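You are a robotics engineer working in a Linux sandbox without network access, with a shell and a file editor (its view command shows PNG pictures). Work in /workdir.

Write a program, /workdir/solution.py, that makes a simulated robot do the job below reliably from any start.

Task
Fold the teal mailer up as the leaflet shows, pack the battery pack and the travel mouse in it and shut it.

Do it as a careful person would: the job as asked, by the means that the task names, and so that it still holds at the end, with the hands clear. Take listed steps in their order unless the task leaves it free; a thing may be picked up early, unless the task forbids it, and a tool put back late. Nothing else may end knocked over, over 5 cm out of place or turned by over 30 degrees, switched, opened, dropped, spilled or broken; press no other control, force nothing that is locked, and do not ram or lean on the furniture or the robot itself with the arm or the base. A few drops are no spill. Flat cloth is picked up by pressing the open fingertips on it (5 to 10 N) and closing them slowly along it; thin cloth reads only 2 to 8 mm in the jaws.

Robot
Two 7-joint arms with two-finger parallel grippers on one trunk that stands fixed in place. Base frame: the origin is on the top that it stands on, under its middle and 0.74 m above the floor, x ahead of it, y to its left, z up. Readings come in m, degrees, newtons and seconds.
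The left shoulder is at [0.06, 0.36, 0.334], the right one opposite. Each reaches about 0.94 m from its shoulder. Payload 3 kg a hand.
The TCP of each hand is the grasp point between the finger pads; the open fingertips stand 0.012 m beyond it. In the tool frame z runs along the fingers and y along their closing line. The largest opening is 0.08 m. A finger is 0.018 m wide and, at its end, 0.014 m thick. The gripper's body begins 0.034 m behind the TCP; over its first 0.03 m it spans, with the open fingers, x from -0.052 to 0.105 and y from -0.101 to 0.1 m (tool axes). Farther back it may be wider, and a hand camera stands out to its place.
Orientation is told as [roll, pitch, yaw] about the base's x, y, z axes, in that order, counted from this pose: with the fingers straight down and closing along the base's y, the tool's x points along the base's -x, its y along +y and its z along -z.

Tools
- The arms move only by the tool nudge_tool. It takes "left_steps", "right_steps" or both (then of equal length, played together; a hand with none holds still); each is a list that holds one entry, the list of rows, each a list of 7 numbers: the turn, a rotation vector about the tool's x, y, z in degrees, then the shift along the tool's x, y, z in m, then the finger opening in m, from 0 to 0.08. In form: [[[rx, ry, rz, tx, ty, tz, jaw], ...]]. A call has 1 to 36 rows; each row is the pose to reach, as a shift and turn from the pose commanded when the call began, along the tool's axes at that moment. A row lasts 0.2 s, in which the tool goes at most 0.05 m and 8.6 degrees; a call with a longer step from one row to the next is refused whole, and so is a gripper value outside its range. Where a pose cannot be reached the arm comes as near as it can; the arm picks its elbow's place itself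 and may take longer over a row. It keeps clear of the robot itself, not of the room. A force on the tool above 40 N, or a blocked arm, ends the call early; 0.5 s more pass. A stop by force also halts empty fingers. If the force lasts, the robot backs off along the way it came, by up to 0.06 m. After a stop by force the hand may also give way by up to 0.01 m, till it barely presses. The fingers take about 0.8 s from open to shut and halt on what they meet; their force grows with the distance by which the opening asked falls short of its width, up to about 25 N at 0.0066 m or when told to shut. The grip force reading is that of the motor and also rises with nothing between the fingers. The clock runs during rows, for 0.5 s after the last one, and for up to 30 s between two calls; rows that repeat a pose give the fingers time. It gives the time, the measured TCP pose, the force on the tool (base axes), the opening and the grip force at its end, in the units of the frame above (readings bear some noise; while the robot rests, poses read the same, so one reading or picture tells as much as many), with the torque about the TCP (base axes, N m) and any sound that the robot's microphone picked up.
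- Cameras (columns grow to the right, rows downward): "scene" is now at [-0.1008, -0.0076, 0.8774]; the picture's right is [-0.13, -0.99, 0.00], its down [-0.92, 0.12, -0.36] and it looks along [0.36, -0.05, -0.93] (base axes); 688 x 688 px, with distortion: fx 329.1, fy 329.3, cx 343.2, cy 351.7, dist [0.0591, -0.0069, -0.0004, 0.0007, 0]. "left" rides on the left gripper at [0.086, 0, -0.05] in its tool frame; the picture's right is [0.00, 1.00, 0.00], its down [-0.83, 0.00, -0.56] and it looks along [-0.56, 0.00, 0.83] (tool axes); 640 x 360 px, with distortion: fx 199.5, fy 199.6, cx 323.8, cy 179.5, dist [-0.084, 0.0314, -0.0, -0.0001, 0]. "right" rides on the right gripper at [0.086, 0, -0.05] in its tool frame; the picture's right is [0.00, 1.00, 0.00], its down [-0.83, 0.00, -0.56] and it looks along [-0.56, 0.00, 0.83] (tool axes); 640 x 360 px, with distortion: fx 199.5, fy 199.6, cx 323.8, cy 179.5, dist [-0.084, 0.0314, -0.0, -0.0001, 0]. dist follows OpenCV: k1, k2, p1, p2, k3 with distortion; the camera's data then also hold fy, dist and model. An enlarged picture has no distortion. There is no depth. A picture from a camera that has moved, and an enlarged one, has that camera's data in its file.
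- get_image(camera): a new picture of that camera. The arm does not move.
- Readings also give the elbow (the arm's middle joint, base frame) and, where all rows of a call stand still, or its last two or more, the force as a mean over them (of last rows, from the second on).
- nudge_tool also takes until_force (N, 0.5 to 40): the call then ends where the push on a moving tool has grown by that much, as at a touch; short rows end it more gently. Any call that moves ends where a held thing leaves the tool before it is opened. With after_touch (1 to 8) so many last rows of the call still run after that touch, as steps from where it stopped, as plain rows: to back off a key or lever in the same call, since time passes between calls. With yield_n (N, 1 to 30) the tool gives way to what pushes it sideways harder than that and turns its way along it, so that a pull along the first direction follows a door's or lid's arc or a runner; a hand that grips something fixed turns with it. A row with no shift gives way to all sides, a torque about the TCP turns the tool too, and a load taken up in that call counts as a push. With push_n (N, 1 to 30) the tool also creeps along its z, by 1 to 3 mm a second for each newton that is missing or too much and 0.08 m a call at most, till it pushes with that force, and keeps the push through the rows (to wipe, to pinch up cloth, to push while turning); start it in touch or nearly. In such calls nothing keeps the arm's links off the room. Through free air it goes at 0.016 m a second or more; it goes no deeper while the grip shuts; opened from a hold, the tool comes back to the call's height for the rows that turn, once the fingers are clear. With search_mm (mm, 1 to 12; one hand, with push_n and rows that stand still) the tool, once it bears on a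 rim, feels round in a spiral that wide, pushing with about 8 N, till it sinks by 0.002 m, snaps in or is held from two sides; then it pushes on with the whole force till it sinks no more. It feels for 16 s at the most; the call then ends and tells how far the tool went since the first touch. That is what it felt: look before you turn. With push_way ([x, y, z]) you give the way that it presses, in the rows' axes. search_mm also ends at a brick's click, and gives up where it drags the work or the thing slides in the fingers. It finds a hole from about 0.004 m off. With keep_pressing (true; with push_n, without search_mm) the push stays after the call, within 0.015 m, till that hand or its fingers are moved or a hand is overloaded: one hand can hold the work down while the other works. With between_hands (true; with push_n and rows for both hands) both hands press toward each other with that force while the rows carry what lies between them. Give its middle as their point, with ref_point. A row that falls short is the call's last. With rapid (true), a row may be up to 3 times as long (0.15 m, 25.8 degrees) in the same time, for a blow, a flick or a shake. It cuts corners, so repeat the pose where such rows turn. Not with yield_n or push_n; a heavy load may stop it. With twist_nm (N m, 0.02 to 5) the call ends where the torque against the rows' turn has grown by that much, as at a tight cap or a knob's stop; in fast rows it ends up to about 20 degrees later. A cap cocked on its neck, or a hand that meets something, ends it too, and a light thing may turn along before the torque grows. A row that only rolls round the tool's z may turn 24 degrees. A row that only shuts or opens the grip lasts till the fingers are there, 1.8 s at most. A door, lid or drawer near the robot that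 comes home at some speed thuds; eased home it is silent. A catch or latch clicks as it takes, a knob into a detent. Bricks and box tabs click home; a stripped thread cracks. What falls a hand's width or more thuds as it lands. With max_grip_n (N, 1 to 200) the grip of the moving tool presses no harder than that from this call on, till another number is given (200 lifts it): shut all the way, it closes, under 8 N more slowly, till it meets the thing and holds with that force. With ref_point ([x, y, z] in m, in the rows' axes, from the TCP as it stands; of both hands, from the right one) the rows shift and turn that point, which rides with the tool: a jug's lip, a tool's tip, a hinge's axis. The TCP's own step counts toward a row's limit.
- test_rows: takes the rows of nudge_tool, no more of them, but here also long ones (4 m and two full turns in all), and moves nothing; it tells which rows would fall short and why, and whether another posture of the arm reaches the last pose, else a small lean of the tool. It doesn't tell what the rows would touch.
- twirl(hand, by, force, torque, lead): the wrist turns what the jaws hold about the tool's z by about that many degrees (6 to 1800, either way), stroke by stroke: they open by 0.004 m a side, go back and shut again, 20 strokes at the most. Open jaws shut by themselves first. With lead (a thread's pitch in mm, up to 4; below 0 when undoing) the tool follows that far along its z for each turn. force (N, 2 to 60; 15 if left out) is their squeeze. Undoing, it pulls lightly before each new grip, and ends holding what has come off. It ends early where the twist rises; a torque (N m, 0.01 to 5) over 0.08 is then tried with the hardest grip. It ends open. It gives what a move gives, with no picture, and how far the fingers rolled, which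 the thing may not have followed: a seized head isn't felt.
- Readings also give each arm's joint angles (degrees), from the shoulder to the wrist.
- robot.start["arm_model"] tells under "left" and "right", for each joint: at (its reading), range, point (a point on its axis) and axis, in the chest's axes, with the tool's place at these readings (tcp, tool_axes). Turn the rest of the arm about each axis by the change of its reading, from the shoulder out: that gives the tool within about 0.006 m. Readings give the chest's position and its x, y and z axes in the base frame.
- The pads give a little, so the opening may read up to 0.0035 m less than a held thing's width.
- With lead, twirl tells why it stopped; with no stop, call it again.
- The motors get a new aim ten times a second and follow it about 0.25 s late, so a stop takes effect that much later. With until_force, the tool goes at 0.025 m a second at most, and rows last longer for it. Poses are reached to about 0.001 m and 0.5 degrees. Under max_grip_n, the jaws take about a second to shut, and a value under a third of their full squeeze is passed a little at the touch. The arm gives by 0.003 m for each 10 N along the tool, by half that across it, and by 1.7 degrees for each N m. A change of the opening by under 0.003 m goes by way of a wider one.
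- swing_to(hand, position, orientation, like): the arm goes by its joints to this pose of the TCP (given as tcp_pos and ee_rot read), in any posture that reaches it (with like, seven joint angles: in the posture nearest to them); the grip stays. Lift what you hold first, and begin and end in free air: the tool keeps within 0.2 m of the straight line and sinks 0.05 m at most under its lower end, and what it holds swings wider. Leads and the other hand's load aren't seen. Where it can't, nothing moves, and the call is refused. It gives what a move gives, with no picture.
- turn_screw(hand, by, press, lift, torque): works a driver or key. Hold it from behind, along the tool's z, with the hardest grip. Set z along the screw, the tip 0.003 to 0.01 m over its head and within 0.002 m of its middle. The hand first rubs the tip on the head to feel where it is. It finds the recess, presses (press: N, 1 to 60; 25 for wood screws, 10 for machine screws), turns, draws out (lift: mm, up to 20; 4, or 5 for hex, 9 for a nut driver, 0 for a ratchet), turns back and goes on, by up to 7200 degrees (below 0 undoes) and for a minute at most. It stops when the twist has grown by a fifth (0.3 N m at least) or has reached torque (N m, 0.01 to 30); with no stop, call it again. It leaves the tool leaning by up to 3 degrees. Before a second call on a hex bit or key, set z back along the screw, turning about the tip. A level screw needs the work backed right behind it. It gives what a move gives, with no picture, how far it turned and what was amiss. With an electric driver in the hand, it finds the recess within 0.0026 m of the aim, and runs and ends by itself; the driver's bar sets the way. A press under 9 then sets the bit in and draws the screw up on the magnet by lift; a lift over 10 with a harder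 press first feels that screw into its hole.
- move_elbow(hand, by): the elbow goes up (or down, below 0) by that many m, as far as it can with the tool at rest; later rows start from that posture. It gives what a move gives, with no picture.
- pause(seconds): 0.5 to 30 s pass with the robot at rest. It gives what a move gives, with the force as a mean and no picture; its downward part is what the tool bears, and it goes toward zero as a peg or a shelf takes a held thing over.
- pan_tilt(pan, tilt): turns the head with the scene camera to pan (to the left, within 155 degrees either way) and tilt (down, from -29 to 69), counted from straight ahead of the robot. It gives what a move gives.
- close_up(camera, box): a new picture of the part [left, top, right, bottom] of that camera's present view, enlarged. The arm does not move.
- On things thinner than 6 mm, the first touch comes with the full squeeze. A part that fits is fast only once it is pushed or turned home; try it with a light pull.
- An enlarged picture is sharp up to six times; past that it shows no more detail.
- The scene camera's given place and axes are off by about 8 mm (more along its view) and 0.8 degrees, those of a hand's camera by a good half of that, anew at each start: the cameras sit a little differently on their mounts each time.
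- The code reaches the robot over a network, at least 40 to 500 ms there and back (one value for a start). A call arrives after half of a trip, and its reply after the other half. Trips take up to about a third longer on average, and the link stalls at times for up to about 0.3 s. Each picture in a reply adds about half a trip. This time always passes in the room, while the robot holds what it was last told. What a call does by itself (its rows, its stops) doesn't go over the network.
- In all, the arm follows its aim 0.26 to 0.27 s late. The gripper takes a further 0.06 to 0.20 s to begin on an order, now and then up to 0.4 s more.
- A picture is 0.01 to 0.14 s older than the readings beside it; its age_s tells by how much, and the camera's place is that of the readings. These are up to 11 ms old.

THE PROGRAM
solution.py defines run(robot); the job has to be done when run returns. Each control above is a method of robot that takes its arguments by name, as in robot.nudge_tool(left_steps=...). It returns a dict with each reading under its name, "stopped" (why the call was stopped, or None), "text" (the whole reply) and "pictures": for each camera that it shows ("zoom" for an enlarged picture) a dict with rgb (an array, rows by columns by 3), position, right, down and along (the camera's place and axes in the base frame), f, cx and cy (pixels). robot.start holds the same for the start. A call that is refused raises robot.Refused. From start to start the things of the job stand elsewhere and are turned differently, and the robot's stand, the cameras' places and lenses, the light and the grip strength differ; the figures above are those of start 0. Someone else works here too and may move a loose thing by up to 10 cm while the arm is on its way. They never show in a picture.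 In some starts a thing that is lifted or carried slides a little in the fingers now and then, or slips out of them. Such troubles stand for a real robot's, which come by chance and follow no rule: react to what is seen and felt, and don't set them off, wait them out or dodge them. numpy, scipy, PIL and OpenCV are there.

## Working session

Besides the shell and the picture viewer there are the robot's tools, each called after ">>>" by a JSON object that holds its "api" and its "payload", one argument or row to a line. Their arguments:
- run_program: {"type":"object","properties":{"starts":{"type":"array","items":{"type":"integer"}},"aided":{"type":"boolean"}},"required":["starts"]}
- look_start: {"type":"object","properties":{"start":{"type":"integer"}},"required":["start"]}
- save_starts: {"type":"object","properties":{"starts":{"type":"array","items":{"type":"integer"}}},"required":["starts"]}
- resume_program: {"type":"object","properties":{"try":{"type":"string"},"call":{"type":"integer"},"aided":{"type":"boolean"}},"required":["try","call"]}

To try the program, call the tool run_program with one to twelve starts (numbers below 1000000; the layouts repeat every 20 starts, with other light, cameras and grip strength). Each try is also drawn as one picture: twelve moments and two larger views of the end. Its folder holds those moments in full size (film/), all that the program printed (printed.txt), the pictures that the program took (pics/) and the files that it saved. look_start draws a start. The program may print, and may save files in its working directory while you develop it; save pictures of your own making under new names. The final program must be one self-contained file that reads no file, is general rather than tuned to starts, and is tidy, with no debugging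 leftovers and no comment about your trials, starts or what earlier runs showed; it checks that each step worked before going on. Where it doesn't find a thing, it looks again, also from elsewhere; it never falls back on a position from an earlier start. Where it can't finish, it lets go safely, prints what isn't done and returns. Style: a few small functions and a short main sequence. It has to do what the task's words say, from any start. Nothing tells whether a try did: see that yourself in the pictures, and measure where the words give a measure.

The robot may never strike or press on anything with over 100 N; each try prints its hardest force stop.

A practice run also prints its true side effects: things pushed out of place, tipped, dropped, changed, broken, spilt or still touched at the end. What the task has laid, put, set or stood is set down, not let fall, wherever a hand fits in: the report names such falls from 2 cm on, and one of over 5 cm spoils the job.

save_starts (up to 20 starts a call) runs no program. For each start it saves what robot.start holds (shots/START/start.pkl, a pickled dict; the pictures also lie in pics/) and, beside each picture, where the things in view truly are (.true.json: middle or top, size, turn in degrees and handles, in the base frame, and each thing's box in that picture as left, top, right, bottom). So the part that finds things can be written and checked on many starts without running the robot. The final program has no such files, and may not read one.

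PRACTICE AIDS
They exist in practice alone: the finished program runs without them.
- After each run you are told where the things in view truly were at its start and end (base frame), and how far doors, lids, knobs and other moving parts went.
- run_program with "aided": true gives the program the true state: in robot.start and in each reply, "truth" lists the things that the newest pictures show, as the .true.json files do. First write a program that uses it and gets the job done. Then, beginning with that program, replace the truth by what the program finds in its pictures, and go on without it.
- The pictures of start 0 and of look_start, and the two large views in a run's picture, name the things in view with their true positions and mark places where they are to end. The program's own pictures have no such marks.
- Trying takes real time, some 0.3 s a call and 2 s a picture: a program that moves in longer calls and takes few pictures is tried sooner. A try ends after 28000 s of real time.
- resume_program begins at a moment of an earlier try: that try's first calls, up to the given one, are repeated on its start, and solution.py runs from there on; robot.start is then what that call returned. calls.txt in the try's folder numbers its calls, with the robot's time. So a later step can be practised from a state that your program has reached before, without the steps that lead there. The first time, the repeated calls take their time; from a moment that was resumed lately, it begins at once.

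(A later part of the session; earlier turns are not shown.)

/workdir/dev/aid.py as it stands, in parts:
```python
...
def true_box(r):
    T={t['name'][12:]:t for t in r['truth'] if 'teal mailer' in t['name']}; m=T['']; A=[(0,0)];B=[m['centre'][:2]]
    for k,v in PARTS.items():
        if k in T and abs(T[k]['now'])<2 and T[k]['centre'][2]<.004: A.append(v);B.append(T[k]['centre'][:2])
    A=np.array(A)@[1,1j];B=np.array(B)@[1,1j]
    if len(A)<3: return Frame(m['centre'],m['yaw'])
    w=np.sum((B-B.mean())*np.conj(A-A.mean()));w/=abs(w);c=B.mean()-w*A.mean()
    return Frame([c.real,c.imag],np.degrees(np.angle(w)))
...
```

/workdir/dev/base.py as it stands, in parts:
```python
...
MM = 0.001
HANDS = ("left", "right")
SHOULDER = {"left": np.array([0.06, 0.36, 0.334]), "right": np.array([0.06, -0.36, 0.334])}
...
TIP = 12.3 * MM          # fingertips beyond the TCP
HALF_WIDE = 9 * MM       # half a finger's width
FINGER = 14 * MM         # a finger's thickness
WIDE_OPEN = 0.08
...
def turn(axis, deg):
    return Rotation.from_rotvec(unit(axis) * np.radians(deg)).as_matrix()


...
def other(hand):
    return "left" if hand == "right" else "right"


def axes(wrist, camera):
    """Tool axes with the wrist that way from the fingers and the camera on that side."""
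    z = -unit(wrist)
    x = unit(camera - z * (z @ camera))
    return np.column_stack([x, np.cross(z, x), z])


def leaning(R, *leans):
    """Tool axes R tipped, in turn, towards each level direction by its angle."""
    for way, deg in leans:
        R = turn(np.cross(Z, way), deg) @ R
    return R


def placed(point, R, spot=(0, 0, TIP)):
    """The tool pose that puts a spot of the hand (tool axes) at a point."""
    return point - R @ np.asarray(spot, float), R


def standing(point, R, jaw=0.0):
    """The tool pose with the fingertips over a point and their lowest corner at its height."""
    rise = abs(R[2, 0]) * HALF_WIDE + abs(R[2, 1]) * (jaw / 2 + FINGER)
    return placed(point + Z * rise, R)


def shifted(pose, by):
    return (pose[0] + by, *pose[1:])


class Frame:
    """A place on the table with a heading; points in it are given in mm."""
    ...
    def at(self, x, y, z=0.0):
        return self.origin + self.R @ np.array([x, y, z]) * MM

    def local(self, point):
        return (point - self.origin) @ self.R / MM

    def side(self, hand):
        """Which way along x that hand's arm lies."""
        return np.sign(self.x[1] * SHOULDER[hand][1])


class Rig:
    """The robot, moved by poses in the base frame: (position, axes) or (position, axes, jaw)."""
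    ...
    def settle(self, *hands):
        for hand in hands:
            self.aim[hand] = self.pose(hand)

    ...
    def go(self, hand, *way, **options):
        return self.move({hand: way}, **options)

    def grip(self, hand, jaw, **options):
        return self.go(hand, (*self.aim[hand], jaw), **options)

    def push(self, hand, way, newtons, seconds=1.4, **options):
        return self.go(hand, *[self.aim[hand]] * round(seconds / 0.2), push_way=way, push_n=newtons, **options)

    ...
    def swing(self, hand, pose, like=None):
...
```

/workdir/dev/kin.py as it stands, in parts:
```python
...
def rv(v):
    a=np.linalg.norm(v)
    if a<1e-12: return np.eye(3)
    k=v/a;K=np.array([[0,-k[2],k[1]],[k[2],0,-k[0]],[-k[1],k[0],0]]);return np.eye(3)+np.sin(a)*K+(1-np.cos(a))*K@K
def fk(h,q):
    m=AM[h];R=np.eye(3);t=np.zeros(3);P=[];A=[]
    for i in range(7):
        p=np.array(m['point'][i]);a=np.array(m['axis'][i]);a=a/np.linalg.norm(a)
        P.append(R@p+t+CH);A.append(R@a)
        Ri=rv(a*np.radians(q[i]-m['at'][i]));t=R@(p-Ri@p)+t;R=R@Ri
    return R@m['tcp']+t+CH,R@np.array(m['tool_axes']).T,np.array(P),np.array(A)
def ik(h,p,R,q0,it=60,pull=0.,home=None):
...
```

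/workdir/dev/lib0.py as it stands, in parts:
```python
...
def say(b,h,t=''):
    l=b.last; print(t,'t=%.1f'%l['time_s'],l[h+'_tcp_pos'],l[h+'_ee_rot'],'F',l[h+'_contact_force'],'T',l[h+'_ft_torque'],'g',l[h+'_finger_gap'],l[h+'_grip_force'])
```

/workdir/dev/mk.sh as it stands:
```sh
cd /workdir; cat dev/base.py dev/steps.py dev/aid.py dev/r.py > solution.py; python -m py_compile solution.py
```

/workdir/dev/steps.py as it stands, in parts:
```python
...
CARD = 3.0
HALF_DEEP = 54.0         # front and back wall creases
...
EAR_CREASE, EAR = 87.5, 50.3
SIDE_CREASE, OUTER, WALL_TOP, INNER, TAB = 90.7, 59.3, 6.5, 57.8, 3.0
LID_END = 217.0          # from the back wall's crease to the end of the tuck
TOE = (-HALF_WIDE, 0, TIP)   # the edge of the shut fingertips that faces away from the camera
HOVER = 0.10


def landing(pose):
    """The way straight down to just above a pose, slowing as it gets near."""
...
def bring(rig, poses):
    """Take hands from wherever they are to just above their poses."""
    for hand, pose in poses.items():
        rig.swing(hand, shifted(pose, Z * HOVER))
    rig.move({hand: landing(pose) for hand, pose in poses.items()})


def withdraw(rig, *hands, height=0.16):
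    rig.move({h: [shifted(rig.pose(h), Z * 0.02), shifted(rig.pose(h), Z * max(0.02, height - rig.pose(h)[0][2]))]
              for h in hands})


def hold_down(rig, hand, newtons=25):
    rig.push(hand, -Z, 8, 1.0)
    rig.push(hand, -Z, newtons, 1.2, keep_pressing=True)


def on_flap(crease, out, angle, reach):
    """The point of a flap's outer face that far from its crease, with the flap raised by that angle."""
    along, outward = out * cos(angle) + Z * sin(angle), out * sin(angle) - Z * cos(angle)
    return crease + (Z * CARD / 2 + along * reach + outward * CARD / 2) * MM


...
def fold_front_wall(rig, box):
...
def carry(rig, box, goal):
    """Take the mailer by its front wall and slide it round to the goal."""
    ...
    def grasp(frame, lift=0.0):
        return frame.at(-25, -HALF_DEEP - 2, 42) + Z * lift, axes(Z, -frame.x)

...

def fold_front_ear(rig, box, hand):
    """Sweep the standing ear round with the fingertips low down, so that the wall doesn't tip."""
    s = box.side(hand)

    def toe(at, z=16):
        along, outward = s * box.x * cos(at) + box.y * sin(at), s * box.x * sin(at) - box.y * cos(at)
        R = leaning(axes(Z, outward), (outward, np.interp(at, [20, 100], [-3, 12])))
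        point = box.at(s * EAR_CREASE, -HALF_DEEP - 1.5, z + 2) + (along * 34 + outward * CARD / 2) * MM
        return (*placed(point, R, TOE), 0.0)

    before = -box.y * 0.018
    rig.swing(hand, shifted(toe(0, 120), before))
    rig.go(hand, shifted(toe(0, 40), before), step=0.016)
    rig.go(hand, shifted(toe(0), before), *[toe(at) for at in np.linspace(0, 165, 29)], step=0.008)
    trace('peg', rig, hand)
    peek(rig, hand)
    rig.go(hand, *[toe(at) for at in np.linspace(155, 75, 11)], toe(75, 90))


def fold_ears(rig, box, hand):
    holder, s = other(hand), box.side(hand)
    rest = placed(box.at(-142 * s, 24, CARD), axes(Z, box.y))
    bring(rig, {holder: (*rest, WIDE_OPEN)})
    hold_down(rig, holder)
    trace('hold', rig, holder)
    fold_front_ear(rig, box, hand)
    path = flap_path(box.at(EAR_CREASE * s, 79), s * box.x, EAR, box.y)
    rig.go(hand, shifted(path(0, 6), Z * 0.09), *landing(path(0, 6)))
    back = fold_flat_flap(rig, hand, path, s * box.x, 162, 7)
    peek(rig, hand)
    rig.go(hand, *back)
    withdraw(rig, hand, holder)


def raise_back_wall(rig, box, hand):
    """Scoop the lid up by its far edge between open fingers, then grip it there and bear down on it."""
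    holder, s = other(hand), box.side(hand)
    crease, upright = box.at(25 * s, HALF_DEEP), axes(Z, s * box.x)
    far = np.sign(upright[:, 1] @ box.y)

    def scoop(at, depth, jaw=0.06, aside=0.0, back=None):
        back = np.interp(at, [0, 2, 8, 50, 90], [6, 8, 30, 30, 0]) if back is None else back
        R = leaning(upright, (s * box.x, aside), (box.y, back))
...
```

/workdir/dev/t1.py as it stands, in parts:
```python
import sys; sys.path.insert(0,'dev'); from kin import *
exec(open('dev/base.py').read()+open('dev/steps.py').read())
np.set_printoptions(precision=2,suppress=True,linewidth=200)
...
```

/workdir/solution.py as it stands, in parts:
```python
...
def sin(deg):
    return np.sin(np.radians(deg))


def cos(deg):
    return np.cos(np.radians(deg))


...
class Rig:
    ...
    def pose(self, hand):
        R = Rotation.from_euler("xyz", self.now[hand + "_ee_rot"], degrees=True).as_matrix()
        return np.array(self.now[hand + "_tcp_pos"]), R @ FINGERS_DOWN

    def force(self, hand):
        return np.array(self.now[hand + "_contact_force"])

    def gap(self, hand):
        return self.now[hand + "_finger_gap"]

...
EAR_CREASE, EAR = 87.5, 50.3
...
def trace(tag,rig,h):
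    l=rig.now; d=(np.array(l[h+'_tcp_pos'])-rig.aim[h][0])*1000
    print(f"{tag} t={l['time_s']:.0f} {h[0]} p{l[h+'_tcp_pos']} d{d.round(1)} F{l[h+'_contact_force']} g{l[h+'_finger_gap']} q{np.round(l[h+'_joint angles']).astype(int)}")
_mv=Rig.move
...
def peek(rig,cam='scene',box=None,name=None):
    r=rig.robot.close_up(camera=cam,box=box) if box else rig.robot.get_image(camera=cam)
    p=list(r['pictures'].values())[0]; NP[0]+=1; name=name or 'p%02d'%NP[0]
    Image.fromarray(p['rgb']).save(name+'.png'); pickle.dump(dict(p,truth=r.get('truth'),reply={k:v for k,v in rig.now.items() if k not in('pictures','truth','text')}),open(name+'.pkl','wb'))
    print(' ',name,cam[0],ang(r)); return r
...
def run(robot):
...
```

View /workdir/pics/leaf.png

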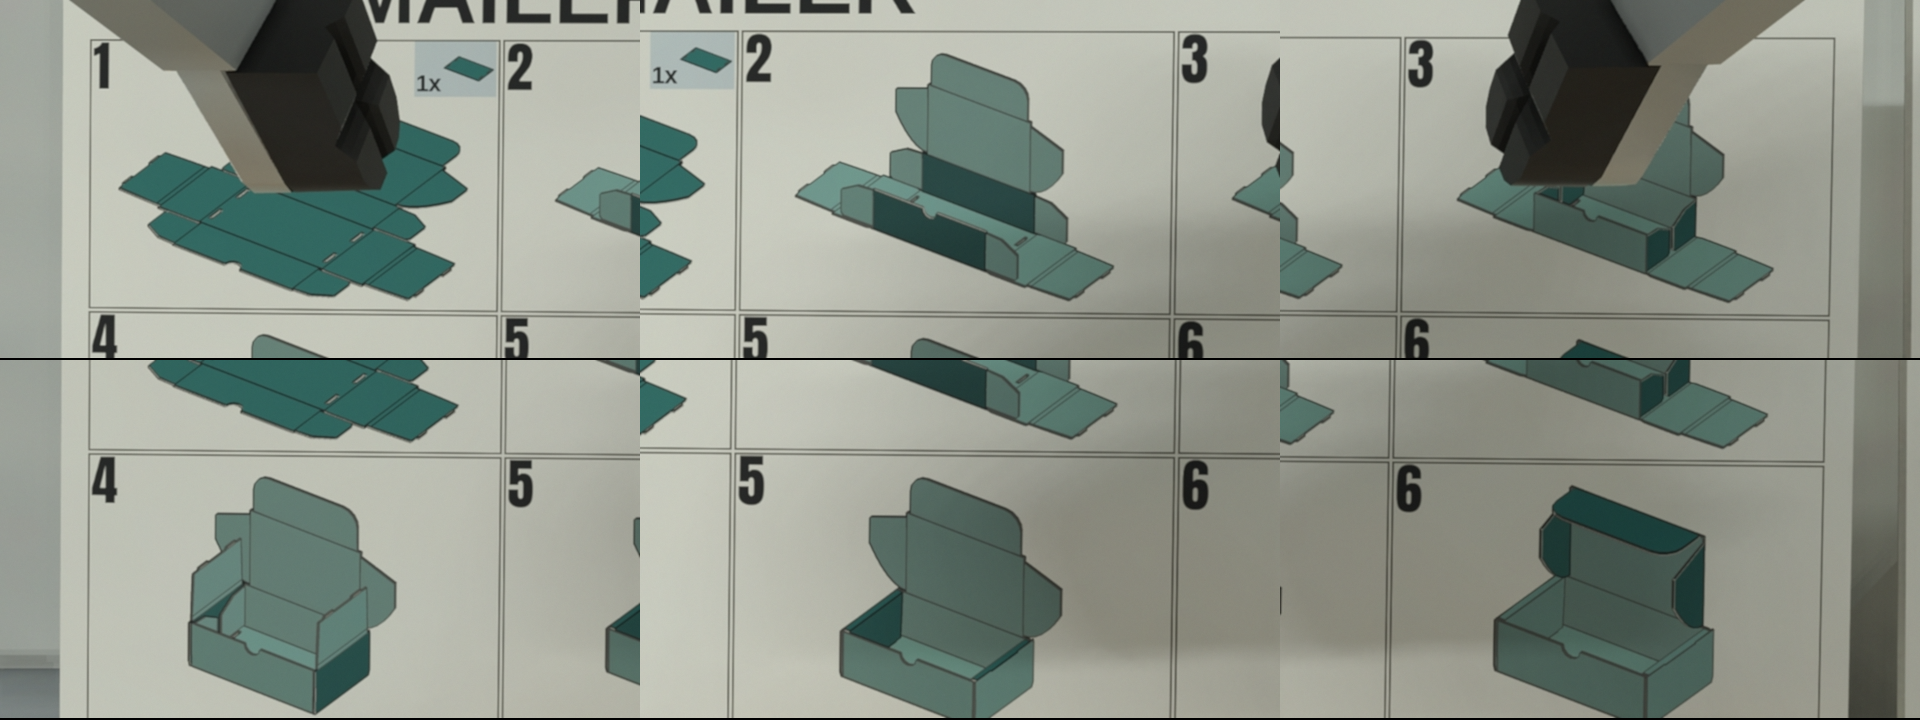

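View /workdir/runs/040_start0/film.png

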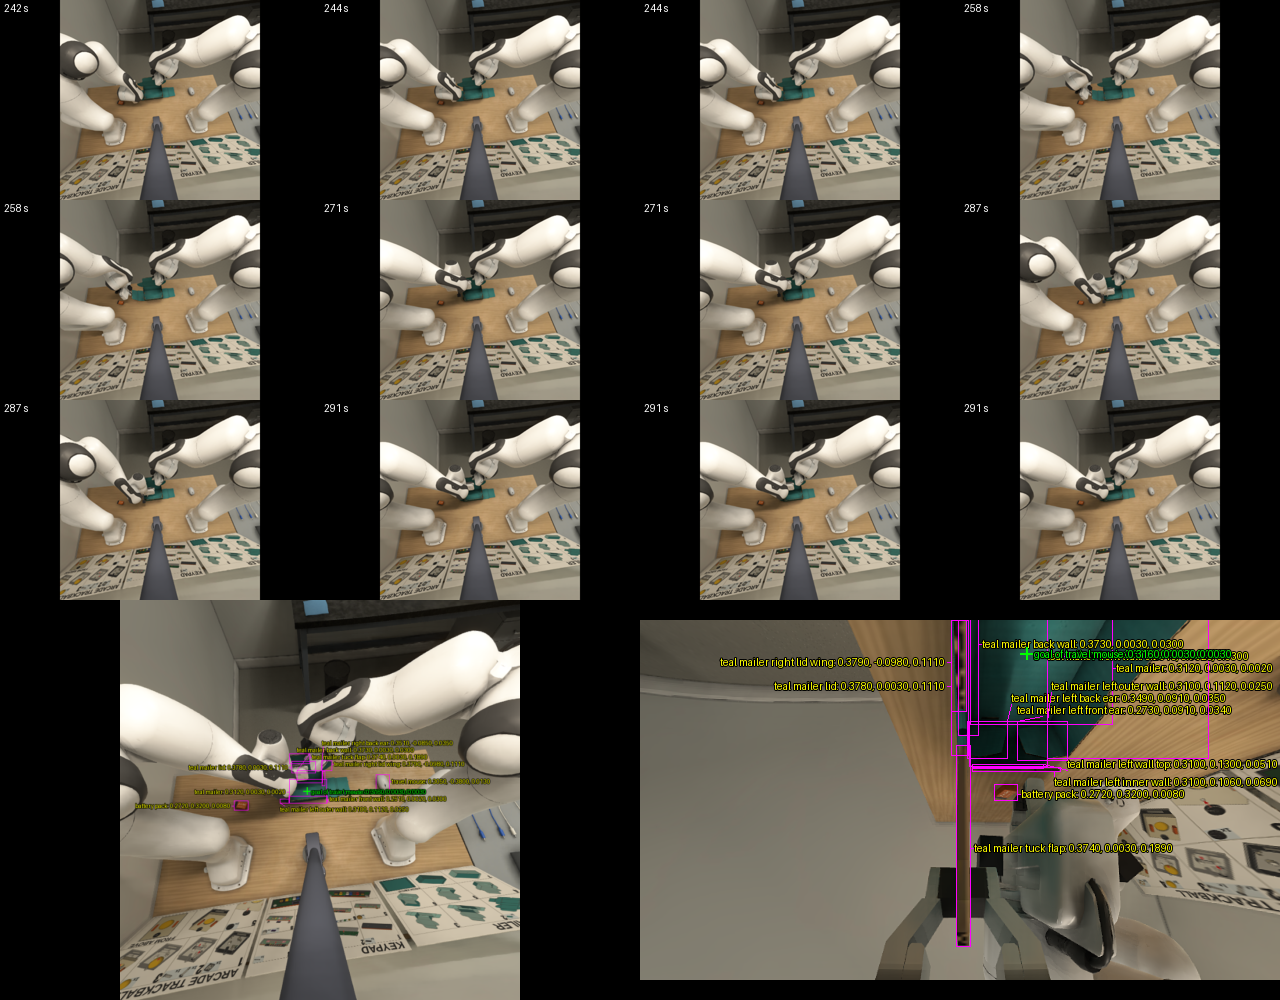

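```bash
cd /workdir
cat > dev/mock.py <<'E'
"""Kinematic dry run: follows the rows with IK, no physics."""
import sys,pickle,numpy as np
sys.path.insert(0,'/workdir/dev')
from kin import *
D=np.diag([-1.,1,-1])
class Mock:
    class Refused(Exception): pass
    def __init__(s):
        s.q={'left':np.array([1.7,-9.6,17.4,137.3,3.6,51.9,16.6]),'right':np.array([.4,-7.6,.9,130.5,.1,57.1,1.3])}
        s.T={h:fk(h,s.q[h])[:2] for h in s.q}; s.jaw={h:.08 for h in s.q}; s.t=0; s.log=[]; s.n=0; s.start=s.reply(); s.frames=[]
    def reply(s):
        r={'stopped':None,'text':'','time_s':s.t,'pictures':{}}
        for h in s.q:
            p,R=s.T[h]; r[h+'_tcp_pos']=p.round(4).tolist(); r[h+'_ee_rot']=Rot.from_matrix(R@D).as_euler('xyz',degrees=True).tolist()
            r[h+'_contact_force']=[0,0,0]; r[h+'_finger_gap']=s.jaw[h]; r[h+'_joint angles']=s.q[h].tolist(); r[h+'_grip_force']=0
        return r
    def to(s,h,p,R,q0=None):
        q0=s.q[h] if q0 is None else q0; home=np.array(q0,float); home[2]=0; home[4]*=.9
        q,e=ik(h,p,R,q0,it=80,pull=.03,home=home); s.q[h]=q; s.T[h]=(p,R); s.log.append((h,q,e,fk(h,q)[2][3]))
    def nudge_tool(s,left_steps=None,right_steps=None,**k):
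        T0=dict(s.T); n=len((left_steps or right_steps)[0]); s.n+=1
        for i in range(n):
            for h,st in(('left',left_steps),('right',right_steps)):
                if st:
                    r=st[0][i];p,R=T0[h]; s.to(h,p+R@r[3:6],R@rv(np.radians(r[:3]))); s.jaw[h]=r[6]
            s.frames.append((dict(s.T),dict(s.jaw),dict(s.q)))
        s.t+=n*.2+.7; return s.reply()
    def swing_to(s,hand,position,orientation,like):
        s.to(hand,np.array(position),Rot.from_euler('xyz',orientation,degrees=True).as_matrix()@D,like); s.t+=3; s.n+=1
        s.frames.append((dict(s.T),dict(s.jaw),dict(s.q))); return s.reply()
    def pause(s,seconds): s.t+=seconds; s.n+=1; return s.reply()
    def report(s,tag):
        out=f'{tag:10s} t{s.t:4.0f} n{s.n}'
        for h in s.q:
            L=[l for l in s.log if l[0]==h]
            if not L: continue
            Q=np.array([l[1] for l in L]); E=np.array([l[3] for l in L])
            out+=f" | {h[0]} err{max(l[2] for l in L)*1e3:.0f} q4<{Q[:,3].max():.0f} q5 {Q[:,4].min():.0f}..{Q[:,4].max():.0f} q6 {Q[:,5].min():.0f}..{Q[:,5].max():.0f} q7 {Q[:,6].min():.0f}..{Q[:,6].max():.0f} ey{np.abs(E[:,1]).max():.2f}"
        out+=f' gap{min([hand_gap(f) for f in s.frames[::2]]+[1])*1e3:.0f}'
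        print(out); s.log=[]; s.frames=[]
# hand as a point cloud (tool axes, mm above the tips)
def box_pts(x0,x1,y0,y1,z0,z1,n=12):
    g=[np.linspace(a,b,max(2,int((b-a)/n)+1)) for a,b in((x0,x1),(y0,y1),(z0,z1))]
    P=np.stack(np.meshgrid(*g),-1).reshape(-1,3); return P[(np.isin(P[:,0],(x0,x1)))|(np.isin(P[:,1],(y0,y1)))|(np.isin(P[:,2],(z0,z1)))]
def cyl(r,z0,z1): return np.array([[r*np.cos(a),r*np.sin(a),z] for a in np.arange(0,6.28,.3) for z in np.arange(z0,z1+1,15)])
BODY=np.vstack([box_pts(-22,22,-100,100,46,70),box_pts(-32,32,-100,100,70,112),box_pts(-52,-30,-17,17,54,100),box_pts(30,105,-22,22,47,90),cyl(46,112,250)])
def cloud(T,jaw):
    j=jaw*500; P=np.vstack([BODY]+[box_pts(-9,9,*sorted((s*j,s*(j+14.5))),0,16,7) for s in(1,-1)]+[box_pts(-9,9,*sorted((s*(j+8),s*(j+27))),30,46,7) for s in(1,-1)])
    return T[0]+(P*[1,1,-1]+[0,0,12.3])@T[1].T*1e-3
from scipy.spatial import cKDTree
def hand_gap(f):
    T,j,q=f
    if np.linalg.norm(T['left'][0]-T['right'][0])>.4: return 1
    return cKDTree(cloud(T['left'],j['left'])).query(cloud(T['right'],j['right']))[0].min()
E
python -c "
import pickle;a=pickle.load(open('shots/5/start.pkl','rb'))['arm_model'];print(a['left']['range']);print(a['left']['point'],a['left']['at'])"; grep -n "def carry" -A22 runs/024_start0/solution.py | head -40; cat runs/029_start0/printed.txt | cut -c1-200
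```

```text
[[-164.0, 164.0], [-99.0, 99.0], [-164.0, 164.0], [6.0, 174.0], [-164.0, 164.0], [-33.0, 179.0], [-209.0, 119.0]]
[[0.06, 0.36, 0.0], [0.06, 0.36, 0.0], [0.1412, 0.346, 0.3051], [0.2184, 0.3263, 0.2836], [0.5753, 0.2348, 0.1476], [0.5753, 0.2348, 0.1476], [0.6604, 0.2125, 0.0406]] [9.8, 15.12, 4.32, 107.32, -1.33, 57.61, 14.67]
255:def carry(rig, box, goal):
256-    """Take the mailer by its front wall and slide it round to the goal."""
257-    hand = "right"
258-
259-    def grasp(frame, lift=0.0):
260-        return frame.at(-25, -HALF_DEEP - 2, 42) + Z * lift, axes(Z, -frame.x)
261-
262-    rig.swing(hand, grasp(box, HOVER))
263-    rig.go(hand, (*grasp(box, 0.05), 0.04), grasp(box), step=0.016)
264-    rig.grip(hand, 0.0)
265-    trace('grip', rig, hand)
266-    pivot = np.array([0.36, 0.0, 0.0])
267-    spin = -((box.yaw - goal.yaw) % 360)
268-    way = [grasp(box, 0.012)] + [grasp(Frame(pivot, box.yaw + a), 0.012) for a in np.linspace(0, spin, 30)]
269-    rig.go(hand, *way, grasp(goal, 0.012), step=0.015)
270-    rig.go(hand, grasp(goal), step=0.004)
271-    trace('down', rig, hand)
272-    rig.grip(hand, 0.03)
273-    withdraw(rig, hand)
274-
275-
276-# ---------------------------------------------------------------- dev overlay
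277-import pickle
  p01 s LFE=-6 RFE=-6  @[0.328, 0.001, 0.002] -90.0 tilt0
hold t=101 r p[0.3527, -0.1401, 0.0151] d[0. 0. 0.] F[-6.0, -3.2, 24.1] g0.0799 q[  35   20    1  158   -3    2 -141]
over t=103 l p[0.2427, 0.1216, 0.1348] d[0. 0. 0.] F[-0.2, 0.1, 0.8] g0.0002 q[ 36 -18  21 172  19  27  39]
low t=105 l p[0.2435, 0.1215, 0.0546] d[ 0.  -0.1 -0.2] F[-0.3, -0.5, -1.0] g0.0002 q[ 33   5  19 171   7   6  46]
peg t=113 l p[0.2932, 0.0592, 0.0282] d[0.1 0.7 0. ] F[0.0, 1.6, 0.0] g0.0002 q[-20  38  53 150 -56  26 -80]
  p02 l FW=75 LFE=162 RFE=-5  @[0.328, 0.001, 0.002] -90.0 tilt0
push t=127 l p[0.4056, 0.1477, 0.0124] d[0. 0. 0.] F[0.5, 5.8, 1.3] g0.0002 q[-12  30  32 146 -61  17 -13]
lifted t=132 l p[0.4093, 0.1428, 0.038] d[0. 0. 0.] F[-0.5, 3.8, 0.4] g0.0002 q[-38  39  54 145 -34  29 -46]
folded t=136 l p[0.4072, 0.062, 0.0256] d[-0.8 -0.8  0.5] F[1.6, 0.6, 0.4] g0.0002 q[-17  38  44 141 -41  17 -30]
  p03 l LBE=164 LFE=87 RFE=-5  @[0.329, 0.001, 0.002] -90.0 tilt0
  p04 s LBE=88 LFE=87 RFE=-5  @[0.329, 0.001, 0.002] -90.0 tilt0
hold t=161 l p[0.3528, 0.1443, 0.0152] d[0. 0. 0.] F[-6.3, 4.7, 23.9] g0.0793 q[  36   20    0  159    1    1 -144]
over t=163 r p[0.2453, -0.1207, 0.1346] d[0. 0. 0.] F[-0.3, 0.4, -0.5] g0.08 q[ 35 -17  21 172  19  27  38]
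low t=164 r p[0.2451, -0.1197, 0.0543] d[-0.5  0.9 -0.5] F[-0.3, -0.3, 0.0] g0.0 q[ 32   6  20 170   5   6  46]
peg t=172 r p[0.2936, -0.0568, 0.0287] d[-0.9  0.1  0.5] F[0.5, -0.2, -0.1] g0.0 q[-20  38  54 149 -56  26 -81]
  p05 r FW=75 LBE=88 LFE=87 RFE=164  @[0.329, 0.001, 0.002] -90.0 tilt0
push t=186 r p[0.4084, -0.1448, 0.0125] d[0. 0. 0.] F[1.9, -7.0, 0.5] g0.0 q[-12  30  32 146 -61  18 -14]
lifted t=191 r p[0.4116, -0.1398, 0.038] d[0. 0. 0.] F[1.8, -3.1, 1.2] g0.0 q[-38  39  54 144 -34  30 -46]
folded t=195 r p[0.4096, -0.0592, 0.0254] d[0.1 0.7 0.3] F[-0.4, 0.5, 1.0] g0.0 q[-17  39  44 140 -41  18 -30]
  p06 r LBE=88 LFE=87 RBE=164 RFE=87  @[0.33, 0.001, 0.002] -89.0 tilt0
  p07 s LBE=88 LFE=87 RBE=89 RFE=87  @[0.33, 0.001, 0.002] -89.0 tilt0
SWINGSTOP 215.5 left stopped (left hand): the arm was blocked (forearm on something outside); the commanded pose is now the measured one
STOP 216.8 stopped in row 3 (left hand): the arm was blocked; the commanded pose is now the measured one
TXT 216.8 the left forearm leant on something, up to 36 N
STOP 218.2 stopped in row 3 (left hand): the arm was blocked; the commanded pose is now the measured one
TXT 218.2 the left forearm leant on something, up to 21 N
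TXT 219.8 the left forearm leant on something, up to 15 N
tuck t=220 l p[0.5604, 0.0638, 0.1315] d[-0.4 -0.4  0.3] F[0.7, -0.2, 0.0] g0.0 q[ -51   76   68  120   13   39 -188]
TXT 224.6 the left forearm leant on something, up to 10 N
TXT 226.5 the left forearm leant on something, up to 10 N
TXT 228.6 the left forearm leant on something, up to 7 N
STOP 229.7 stopped in row 2 (left hand): the arm was blocked (forearm on something outside); the commanded pose is now the measured one
TXT 229.7 the left forearm leant on something, up to 19 N
raised t=230 l p[0.5616, 0.0644, 0.1298] d[0. 0. 0.] F[-0.8, 0.1, -0.6] g0.0 q[ -51   76   68  120   13   38 -188]
TXT 231.9 the left forearm leant on something, up to 16 N
pressed t=232 l p[0.5621, 0.0641, 0.1155] d[0. 0. 0.] F[-0.1, -0.5, 0.2] g0.0 q[ -50   77   67  119   12   38 -189]
  p08 s FW=75 LBE=88 RBE=89 RFE=87  @[0.33, 0.001, 0.002] -89.0 tilt0
  p09 l FW=75 LBE=88 RBE=89 RFE=87  @[0.33, 0.001, 0.002] -89.0 tilt0
```

```bash
cd /workdir; cp dev/steps.py dev/steps_old1.py; python - <<'E'
s=open('dev/steps.py').read()
a=s.index('def carry('); b=s.index('def fold_front_ear(')
s=s[:a]+'''def carry(rig, hand, grasp, box, stops):
    """Grip the mailer by a wall and take it through a list of places."""
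    rig.swing(hand, shifted(grasp(box), Z * HOVER))
    rig.go(hand, (*shifted(grasp(box), Z * 0.05), 0.04), grasp(box), step=0.016)
    rig.grip(hand, 0.0)
    trace('grip', rig, hand)
    rig.go(hand, *[shifted(grasp(place), Z * 0.012) for place in [box, *stops]], step=0.015)
    rig.go(hand, grasp(stops[-1]), step=0.004)
    trace('down', rig, hand)


def by_front_wall(box):
    return box.at(-25, -HALF_DEEP - 2, 42), axes(Z, -box.x)


def round_to(box, goal, way):
    """Places that turn the mailer that way round, clear of the robot's mast."""
    spin = (way * (goal.yaw - box.yaw)) % 360
    return [Frame(PIVOT, box.yaw + way * a) for a in np.linspace(0, spin, 30)] + [goal]


def let_go(rig, hand, jaw=0.03):
    rig.grip(hand, jaw)
    withdraw(rig, hand)


'''+s[b:]
a=s.index('def raise_back_wall(')
s=s[:a].replace('''    rig.go(hand, *back)
    withdraw(rig, hand, holder)
''','''    rig.go(hand, *back)
    withdraw(rig, hand)
''')+'''def scoop_path(crease, out, length, camera):
    """Where the open hand goes, by the angle of a long flap whose edge lies on its farther pad."""
    upright = axes(Z, camera)
    far = np.sign(upright[:, 1] @ out)

    def pose(at, depth=0.0, jaw=0.07, aside=0.0, final=0.0):
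        back = np.interp(length * np.radians(at), [0, 8, 28, length * 0.9, length * 1.57], [3, 8, 30, 30, final])
        R = leaning(upright, (camera, aside), (out, back))
        point = on_flap(crease, out, at, length) + Z * 1.2 * MM
        return (*placed(point, R, (0, far * jaw / 2, TIP - depth * MM)), jaw)
    return pose


def scoop_edge(rig, hand, path, out, length):
    """Lower the pad beside the flap's edge, press it on and raise the edge by friction."""
    if not rig.go(hand, shifted(path(0), out * 0.008 - Z * 0.002), step=0.0015, until_force=3):
        rig.go(hand, shifted(rig.aim[hand], Z * 0.6 * MM))
    trace('low', rig, hand)
    rig.push(hand, -out, 5, 2.4)
    trace('push', rig, hand)
    slip = rig.aim[hand][0] - path(0)[0]
    angles = np.degrees(np.linspace(2, 28, 12) / length)
    rig.go(hand, *[shifted(path(at), slip) for at in angles], push_way=-out, push_n=5)
    trace('lifted', rig, hand)
    return angles[-1]


def crease_side_flap(rig, box, hand):
    """Bend the long side flap up once, so that it stands clear of the table from then on."""
    s = box.side(hand)
    out, length = s * box.x, OUTER + WALL_TOP + INNER
    path = scoop_path(box.at(s * SIDE_CREASE, 4), out, length, -box.y)
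    bring(rig, {hand: shifted(path(0), out * 0.008)})
    begun = scoop_edge(rig, hand, path, out, length)
    peek(rig, hand)
    way = [path(at, np.interp(at, [begun, 25, 60, 90], [2, 9, 12, 14]), final=20) for at in np.linspace(begun + 3, 90, 22)]
    rig.go(hand, *way)
    trace('up', rig, hand); peek(rig, hand)
    rig.go(hand, *way[-2:6:-2], shifted(way[7], out * 0.015), shifted(way[7], out * 0.015 + Z * 0.06))
    peek(rig, hand)


def set_front_wall(rig, box, hand):
    """Push the front wall upright again."""
    s = box.side(hand)
    R = axes(Z, s * box.x)
    near = -np.sign(R[:, 1] @ box.y)
    way = [(*placed(box.at(25 * s, y, 46), R, (0, near * 0.03, TIP)), 0.06) for y in (-80, -62, -55, -49.5, -49.5, -62)]
    bring(rig, {hand: way[0]})
    rig.go(hand, *way, step=0.008)
    withdraw(rig, hand)


def press_floor(rig, box, hand, x):
    """Hold the blank down with open fingers, through the gap between the ears."""
    rest = (*placed(box.at(x * box.side(hand), 26, CARD), axes(Z, box.y)), WIDE_OPEN)
    if rig.pose(hand)[0][2] < 0.03:
        rig.settle(hand)
        rig.go(hand, shifted(rig.aim[hand], Z * 0.012), shifted(rest, Z * 0.008), shifted(rest, Z * 0.004), step=0.012)
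    else:
        bring(rig, {hand: rest})
    hold_down(rig, hand)


def press_top(rig, box, hand, x, y, z, newtons=22):
    """Bear down with one finger on a standing edge, the rest of the hand well out of the way."""
    s = box.side(hand)
    R = leaning(axes(Z, -box.y), (-box.y, 22), (s * box.x, 8))
    inner = -np.sign(R[:, 1] @ box.x * s)
    rest = (*placed(box.at(s * x, y, z), R, (HALF_WIDE, inner * (WIDE_OPEN + FINGER) / 2, TIP)), WIDE_OPEN)
    aside = s * box.x * 0.05 - box.y * 0.02
    rig.swing(hand, shifted(rest, aside + Z * 0.04))
    rig.go(hand, shifted(rest, aside + Z * 0.02), shifted(rest, Z * 0.014), step=0.015)
    rig.go(hand, shifted(rest, Z * 0.006), step=0.004)
    rig.push(hand, -Z, 8, 1.6)


def raise_back_wall(rig, box, hand):
    """Scoop the lid up by its far edge, and hand the back wall over to the other hand, which pins its ear."""
    holder, s = other(hand), box.side(hand)
    path = scoop_path(box.at(25 * s, HALF_DEEP), box.y, LID_END, s * box.x)
    rest = standing(box.at(-165 * s, 0, CARD), leaning(axes(Z, -s * box.x), (-s * box.x, 5)))
    bring(rig, {holder: (*rest, 0.06), hand: shifted(path(0), box.y * 0.008)})
    hold_down(rig, holder)
    begun = scoop_edge(rig, hand, path, box.y, LID_END)
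    rig.go(hand, *[path(at, np.interp(at, [10, 20, 60, 90], [3, 9, 12, 24])) for at in np.linspace(begun + 3, 95, 28)])
    trace('raised', rig, hand)
    rig.go(hand, *[path(95, 24, 0.07 - 0.062 * part, 35 * part) for part in np.linspace(0.1, 1, 10)])
    rig.grip(hand, 0.0)
    rig.push(hand, -Z, 7, keep_pressing=True)
    trace('pressed', rig, hand); peek(rig)
    withdraw(rig, holder, height=0.10)
    peek(rig, holder)
    press_top(rig, box, holder, EAR_CREASE, 36, 58)
    trace('ear', rig, holder); peek(rig, holder)
    rig.push(holder, -Z, 18, 1.0)
    rig.go(holder, shifted(rig.aim[holder], -box.y * 0.006 - Z * 0.003), step=0.001, push_way=-Z, push_n=22)
    rig.push(holder, -Z, 22, 1.2, keep_pressing=True)
    trace('ear2', rig, holder); peek(rig, holder)
    rig.settle(hand)
    rig.grip(hand, 0.07)
    withdraw(rig, hand, height=0.27)
    peek(rig, holder)


def roll_side_wall(rig, box, hand):
    s = box.side(hand)
    out, y, R = s * box.x, -10, axes(Z, -box.y)
    length = OUTER + WALL_TOP + INNER
    inward = -np.sign(R[:, 1] @ out)

    def inner_finger(point, jaw, across, lean=0.0):
        return (*placed(point, leaning(R, (out, lean)), (0, inward * (jaw / 2 + across), TIP)), jaw)

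    def rising(at):
        return inner_finger(on_flap(box.at(s * SIDE_CREASE, y), out, at, length - 14), 0.0, FINGER, np.interp(at, [40, 75], [20, 0]))

    def rolling(at):
        top = box.at(s * np.interp(at, [0, 90], [SIDE_CREASE, SIDE_CREASE - WALL_TOP]), y, OUTER)
        point = on_flap(top, out, 90 + at, np.interp(at, [0, 90, 130], [51, 50, 42]))
        if at <= 90:
            return inner_finger(point, np.interp(at, [40, 90], [0, 0.06]), np.interp(at, [70, 90], [FINGER, 5 * MM]))
        outer_pad = np.interp(at, [90, 105, 120, 135], [104, 98, 94, 92])
        return inner_finger(point, (outer_pad - s * box.local(point)[0]) * MM, 0)

    start = shifted(rising(22), out * 0.03)
    rig.swing(hand, shifted(start, Z * HOVER))
    rig.go(hand, shifted(start, Z * 0.06), start, step=0.016)
    rig.go(hand, *[rising(at) for at in np.linspace(22, 90, 18)], step=0.01)
    trace('90', rig, hand); peek(rig, hand)
    rig.go(hand, *[rolling(at) for at in np.linspace(5, 90, 18)])
    trace('over', rig, hand); peek(rig, hand)
    if not rig.go(hand, *[rolling(at) for at in np.linspace(95, 145, 11)]):
        rig.go(hand, rolling(145))
    trace('145', rig, hand); peek(rig, hand)
'''
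s=s.replace("HOVER = 0.10\n","HOVER = 0.10\nPIVOT = (0.37, 0.0)\nWORK = {\"left\": Frame((0.34, 0.05), -125), \"right\": Frame((0.34, -0.05), -55)}\n")
s=s.replace('''    rest = placed(box.at(-142 * s, 24, CARD), axes(Z, box.y))
    bring(rig, {holder: (*rest, WIDE_OPEN)})
    hold_down(rig, holder)
''','''    press_floor(rig, box, holder, 142)
''')
open('dev/steps.py','w').write(s)
E
cat > dev/dry.py <<'E'
import sys; sys.path.insert(0,'/workdir/dev')
from mock import Mock
src=open('/workdir/dev/base.py').read()+open('/workdir/dev/steps.py').read()
exec(src)
def trace(*a,**k): pass
def peek(*a,**k): return {}
m=Mock(); rig=Rig(m)
exec(open(sys.argv[1]).read())
E
cat > dev/d1.py <<'E'
box=Frame((.306,-.037),110)
fold_front_wall(rig,box); m.report('fw')
carry(rig,'right',by_front_wall,box,round_to(box,WORK['right'],-1)); let_go(rig,'right'); m.report('carry')
box=WORK['right']; fold_ears(rig,box,'right'); withdraw(rig,'left'); m.report('earsR')
carry(rig,'right',by_front_wall,box,[WORK['left']]); let_go(rig,'right'); m.report('carry')
box=WORK['left']; fold_ears(rig,box,'left'); m.report('earsL')
press_floor(rig,box,'right',100); m.report('floor')
set_front_wall(rig,box,'left'); m.report('setfw')
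crease_side_flap(rig,box,'left'); withdraw(rig,'right');m.report('crease')
raise_back_wall(rig,box,'left'); m.report('bw')
roll_side_wall(rig,box,'left'); m.report('roll')
E
time python dev/dry.py dev/d1.py
```

```text
fw         t  54 n12 | l err0 q4<146 q5 0..45 q6 -7..29 q7 -157..-117 ey0.32 | r err0 q4<164 q5 -29..-6 q6 -18..10 q7 44..62 ey0.34 gap4
carry      t  73 n20 | r err0 q4<162 q5 -4..16 q6 7..30 q7 -66..111 ey0.35 gap1
earsR      t 120 n36 | l err0 q4<164 q5 0..0 q6 1..30 q7 -93..-93 ey0.36 | r err0 q4<168 q5 -21..33 q6 2..54 q7 -148..-3 ey0.36 gap3
carry      t 133 n43 | r err195 q4<162 q5 -0..87 q6 7..62 q7 109..118 ey0.33 gap1
earsL      t 179 n58 | l err0 q4<168 q5 -21..33 q6 2..54 q7 -148..-3 ey0.36 | r err0 q4<164 q5 -0..-0 q6 1..20 q7 -93..-93 ey0.31 gap2
floor      t 184 n61 | r err0 q4<161 q5 -0..0 q6 3..6 q7 -93..-93 ey0.23 gap118
setfw      t 194 n65 | l err0 q4<163 q5 -0..0 q6 9..30 q7 -80..-79 ey0.35 gap3
crease     t 216 n73 | l err0 q4<152 q5 6..45 q6 9..51 q7 -56..-19 ey0.34 | r err0 q4<157 q5 -0..0 q6 9..30 q7 -93..-93 ey0.32 gap24
bw         t 265 n95 | l err0 q4<152 q5 0..48 q6 38..89 q7 -125..-81 ey0.35 | r err56 q4<172 q5 -19..-0 q6 -10..14 q7 1..118 ey0.33 gap56
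roll       t 282 n100 | l err0 q4<157 q5 -1..36 q6 9..44 q7 -54..4 ey0.35 gap9
real	0m9.569s
user	0m9.486s
sys	0m0.092s
```

View /workdir/pics/h.png

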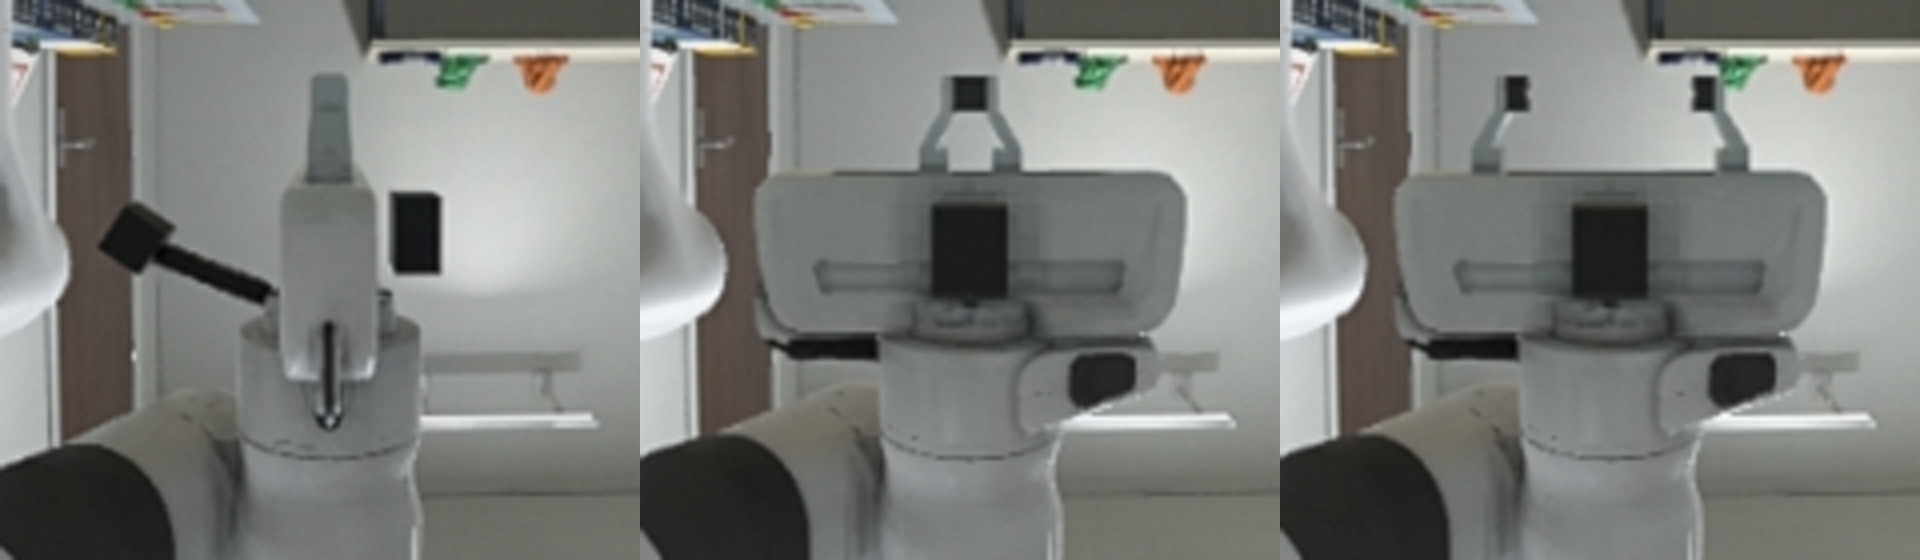

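```bash
cd /workdir
python - <<'E'
s=open('dev/mock.py').read()
a=s.index('BODY=');b=s.index('def cloud')
s=s[:a]+"BODY=np.vstack([box_pts(-23,23,-100,100,46,120),box_pts(-52,-30,-17,17,54,95),box_pts(73,105,-13,13,56,90),np.linspace([28,0,103],[80,0,78],6),cyl(44,115,250)])\n"+s[b:]
open('dev/mock.py','w').write(s)
s=open('dev/steps.py').read()
s=s.replace('''def by_front_wall(box):
    return box.at(-25, -HALF_DEEP - 2, 42), axes(Z, -box.x)
''','''def by_front_wall(camera):
    return lambda box: (box.at(25 * camera, -HALF_DEEP - 2, 42), axes(Z, camera * box.x))
''')
s=s.replace('''def hold_down(''','''def stand_by(rig, *hands):
    for hand in hands:
        side = np.sign(SHOULDER[hand][1])
        rig.swing(hand, (np.array([0.42, 0.36 * side, 0.24]), axes(Z, turn(Z, 45 * side) @ X)))


def hold_down(''')
s=s.replace('''    R = leaning(axes(Z, -box.y), (-box.y, 22), (s * box.x, 8))
''','''    R = leaning(axes(Z, box.y), (-box.y, 15), (s * box.x, 3))
''').replace("(HALF_WIDE, inner * (WIDE_OPEN + FINGER) / 2, TIP)","(-HALF_WIDE, inner * (WIDE_OPEN + FINGER) / 2, TIP)")
open('dev/steps.py','w').write(s)
E
cat > dev/d1.py <<'E'
box=Frame((.306,-.037),110)
stand_by(rig,*HANDS); m.report('park')
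fold_front_wall(rig,box); stand_by(rig,'left'); m.report('fw')
carry(rig,'right',by_front_wall(-1),box,round_to(box,WORK['right'],-1)); let_go(rig,'right'); stand_by(rig,'right');m.report('carry')
box=WORK['right']; fold_ears(rig,box,'right'); withdraw(rig,'left'); stand_by(rig,*HANDS); m.report('earsR')
carry(rig,'right',by_front_wall(1),box,[WORK['left']]); let_go(rig,'right'); m.report('carry')
box=WORK['left']; fold_ears(rig,box,'left'); m.report('earsL')
press_floor(rig,box,'right',100); m.report('floor')
set_front_wall(rig,box,'left'); m.report('setfw')
crease_side_flap(rig,box,'left'); withdraw(rig,'right');m.report('crease')
raise_back_wall(rig,box,'left'); m.report('bw')
roll_side_wall(rig,box,'left'); m.report('roll')
E
time python dev/dry.py dev/d1.py
```

```text
park       t   6 n2 | l err0 q4<160 q5 0..0 q6 46..46 q7 -135..-135 ey0.36 | r err0 q4<160 q5 -0..-0 q6 46..46 q7 -135..-135 ey0.36 gap1000
fw         t  63 n15 | l err0 q4<160 q5 0..45 q6 -7..46 q7 -157..-117 ey0.36 | r err0 q4<164 q5 -29..-6 q6 -18..10 q7 44..62 ey0.34 gap5
carry      t  85 n24 | r err0 q4<162 q5 -4..16 q6 7..46 q7 -135..111 ey0.36 gap1000
earsR      t 138 n42 | l err0 q4<164 q5 0..0 q6 1..46 q7 -135..-93 ey0.36 | r err0 q4<168 q5 -21..33 q6 2..54 q7 -148..-3 ey0.36 gap8
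carry      t 151 n49 | r err0 q4<164 q5 -0..10 q6 5..33 q7 -79..7 ey0.34 gap230
earsL      t 197 n64 | l err0 q4<168 q5 -21..33 q6 2..54 q7 -148..-3 ey0.36 | r err0 q4<164 q5 -0..-0 q6 1..20 q7 -93..-93 ey0.31 gap8
floor      t 202 n67 | r err0 q4<161 q5 -0..0 q6 3..6 q7 -93..-93 ey0.23 gap117
setfw      t 212 n71 | l err0 q4<163 q5 -0..0 q6 9..30 q7 -80..-79 ey0.35 gap3
crease     t 234 n79 | l err0 q4<152 q5 6..45 q6 9..51 q7 -56..-19 ey0.34 | r err0 q4<157 q5 -0..0 q6 9..30 q7 -93..-93 ey0.32 gap17
bw         t 284 n101 | l err0 q4<152 q5 0..48 q6 38..89 q7 -125..-81 ey0.35 | r err0 q4<172 q5 -58..-0 q6 -10..23 q7 -47..2 ey0.35 gap45
roll       t 300 n106 | l err0 q4<157 q5 -1..36 q6 9..44 q7 -54..4 ey0.35 gap6
real	0m10.536s
user	0m10.648s
sys	0m0.100s
```

```bash
cd /workdir; python - <<'E'
s=open('dev/steps.py').read()
s=s.replace("(-box.y, 15), (s * box.x, 3))","(-box.y, 15), (s * box.x, 6))").replace("aside = s * box.x * 0.05 - box.y * 0.02","aside = s * box.x * 0.01 - box.y * 0.02")
s=s.replace('''    bring(rig, {holder: (*rest, 0.06), hand: shifted(path(0), box.y * 0.008)})
    hold_down(rig, holder)
''','''    bring(rig, {holder: (*rest, 0.06)})
    hold_down(rig, holder)
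    set_front_wall(rig, box, hand)
    bring(rig, {hand: shifted(path(0), box.y * 0.008)})
''')
open('dev/steps.py','w').write(s)
E
cat > dev/r.py <<'E'
def look(rig): return true_box(peek(rig))
def run(robot):
    rig=Rig(robot)
    stand_by(rig,*HANDS); box=look(rig)
    fold_front_wall(rig,box); stand_by(rig,'left'); box=look(rig)
    carry(rig,'right',by_front_wall(-1),box,round_to(box,WORK['right'],-1)); let_go(rig,'right'); stand_by(rig,'right'); box=look(rig)
    fold_ears(rig,box,'right'); withdraw(rig,'left'); stand_by(rig,*HANDS); box=look(rig)
    carry(rig,'right',by_front_wall(1),box,[WORK['left']]); let_go(rig,'right'); box=look(rig)
    fold_ears(rig,box,'left'); look(rig)
    press_floor(rig,box,'right',100); box=look(rig)
    crease_side_flap(rig,box,'left'); withdraw(rig,'right'); box=look(rig)
    raise_back_wall(rig,box,'left'); box=look(rig)
    roll_side_wall(rig,box,'left')
E
sed -i 's/^set_front_wall.*$//' dev/d1.py; python dev/dry.py dev/d1.py | tail -3; sh dev/mk.sh
```

```text
crease     t 225 n75 | l err0 q4<152 q5 6..45 q6 9..51 q7 -56..-19 ey0.34 | r err0 q4<157 q5 -0..0 q6 9..30 q7 -93..-93 ey0.32 gap17
bw         t 285 n102 | l err0 q4<163 q5 -0..48 q6 9..89 q7 -125..-79 ey0.35 | r err0 q4<172 q5 -68..-0 q6 -10..19 q7 -42..2 ey0.33 gap52
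roll       t 302 n107 | l err0 q4<157 q5 -1..36 q6 9..44 q7 -54..4 ey0.35 gap9
```

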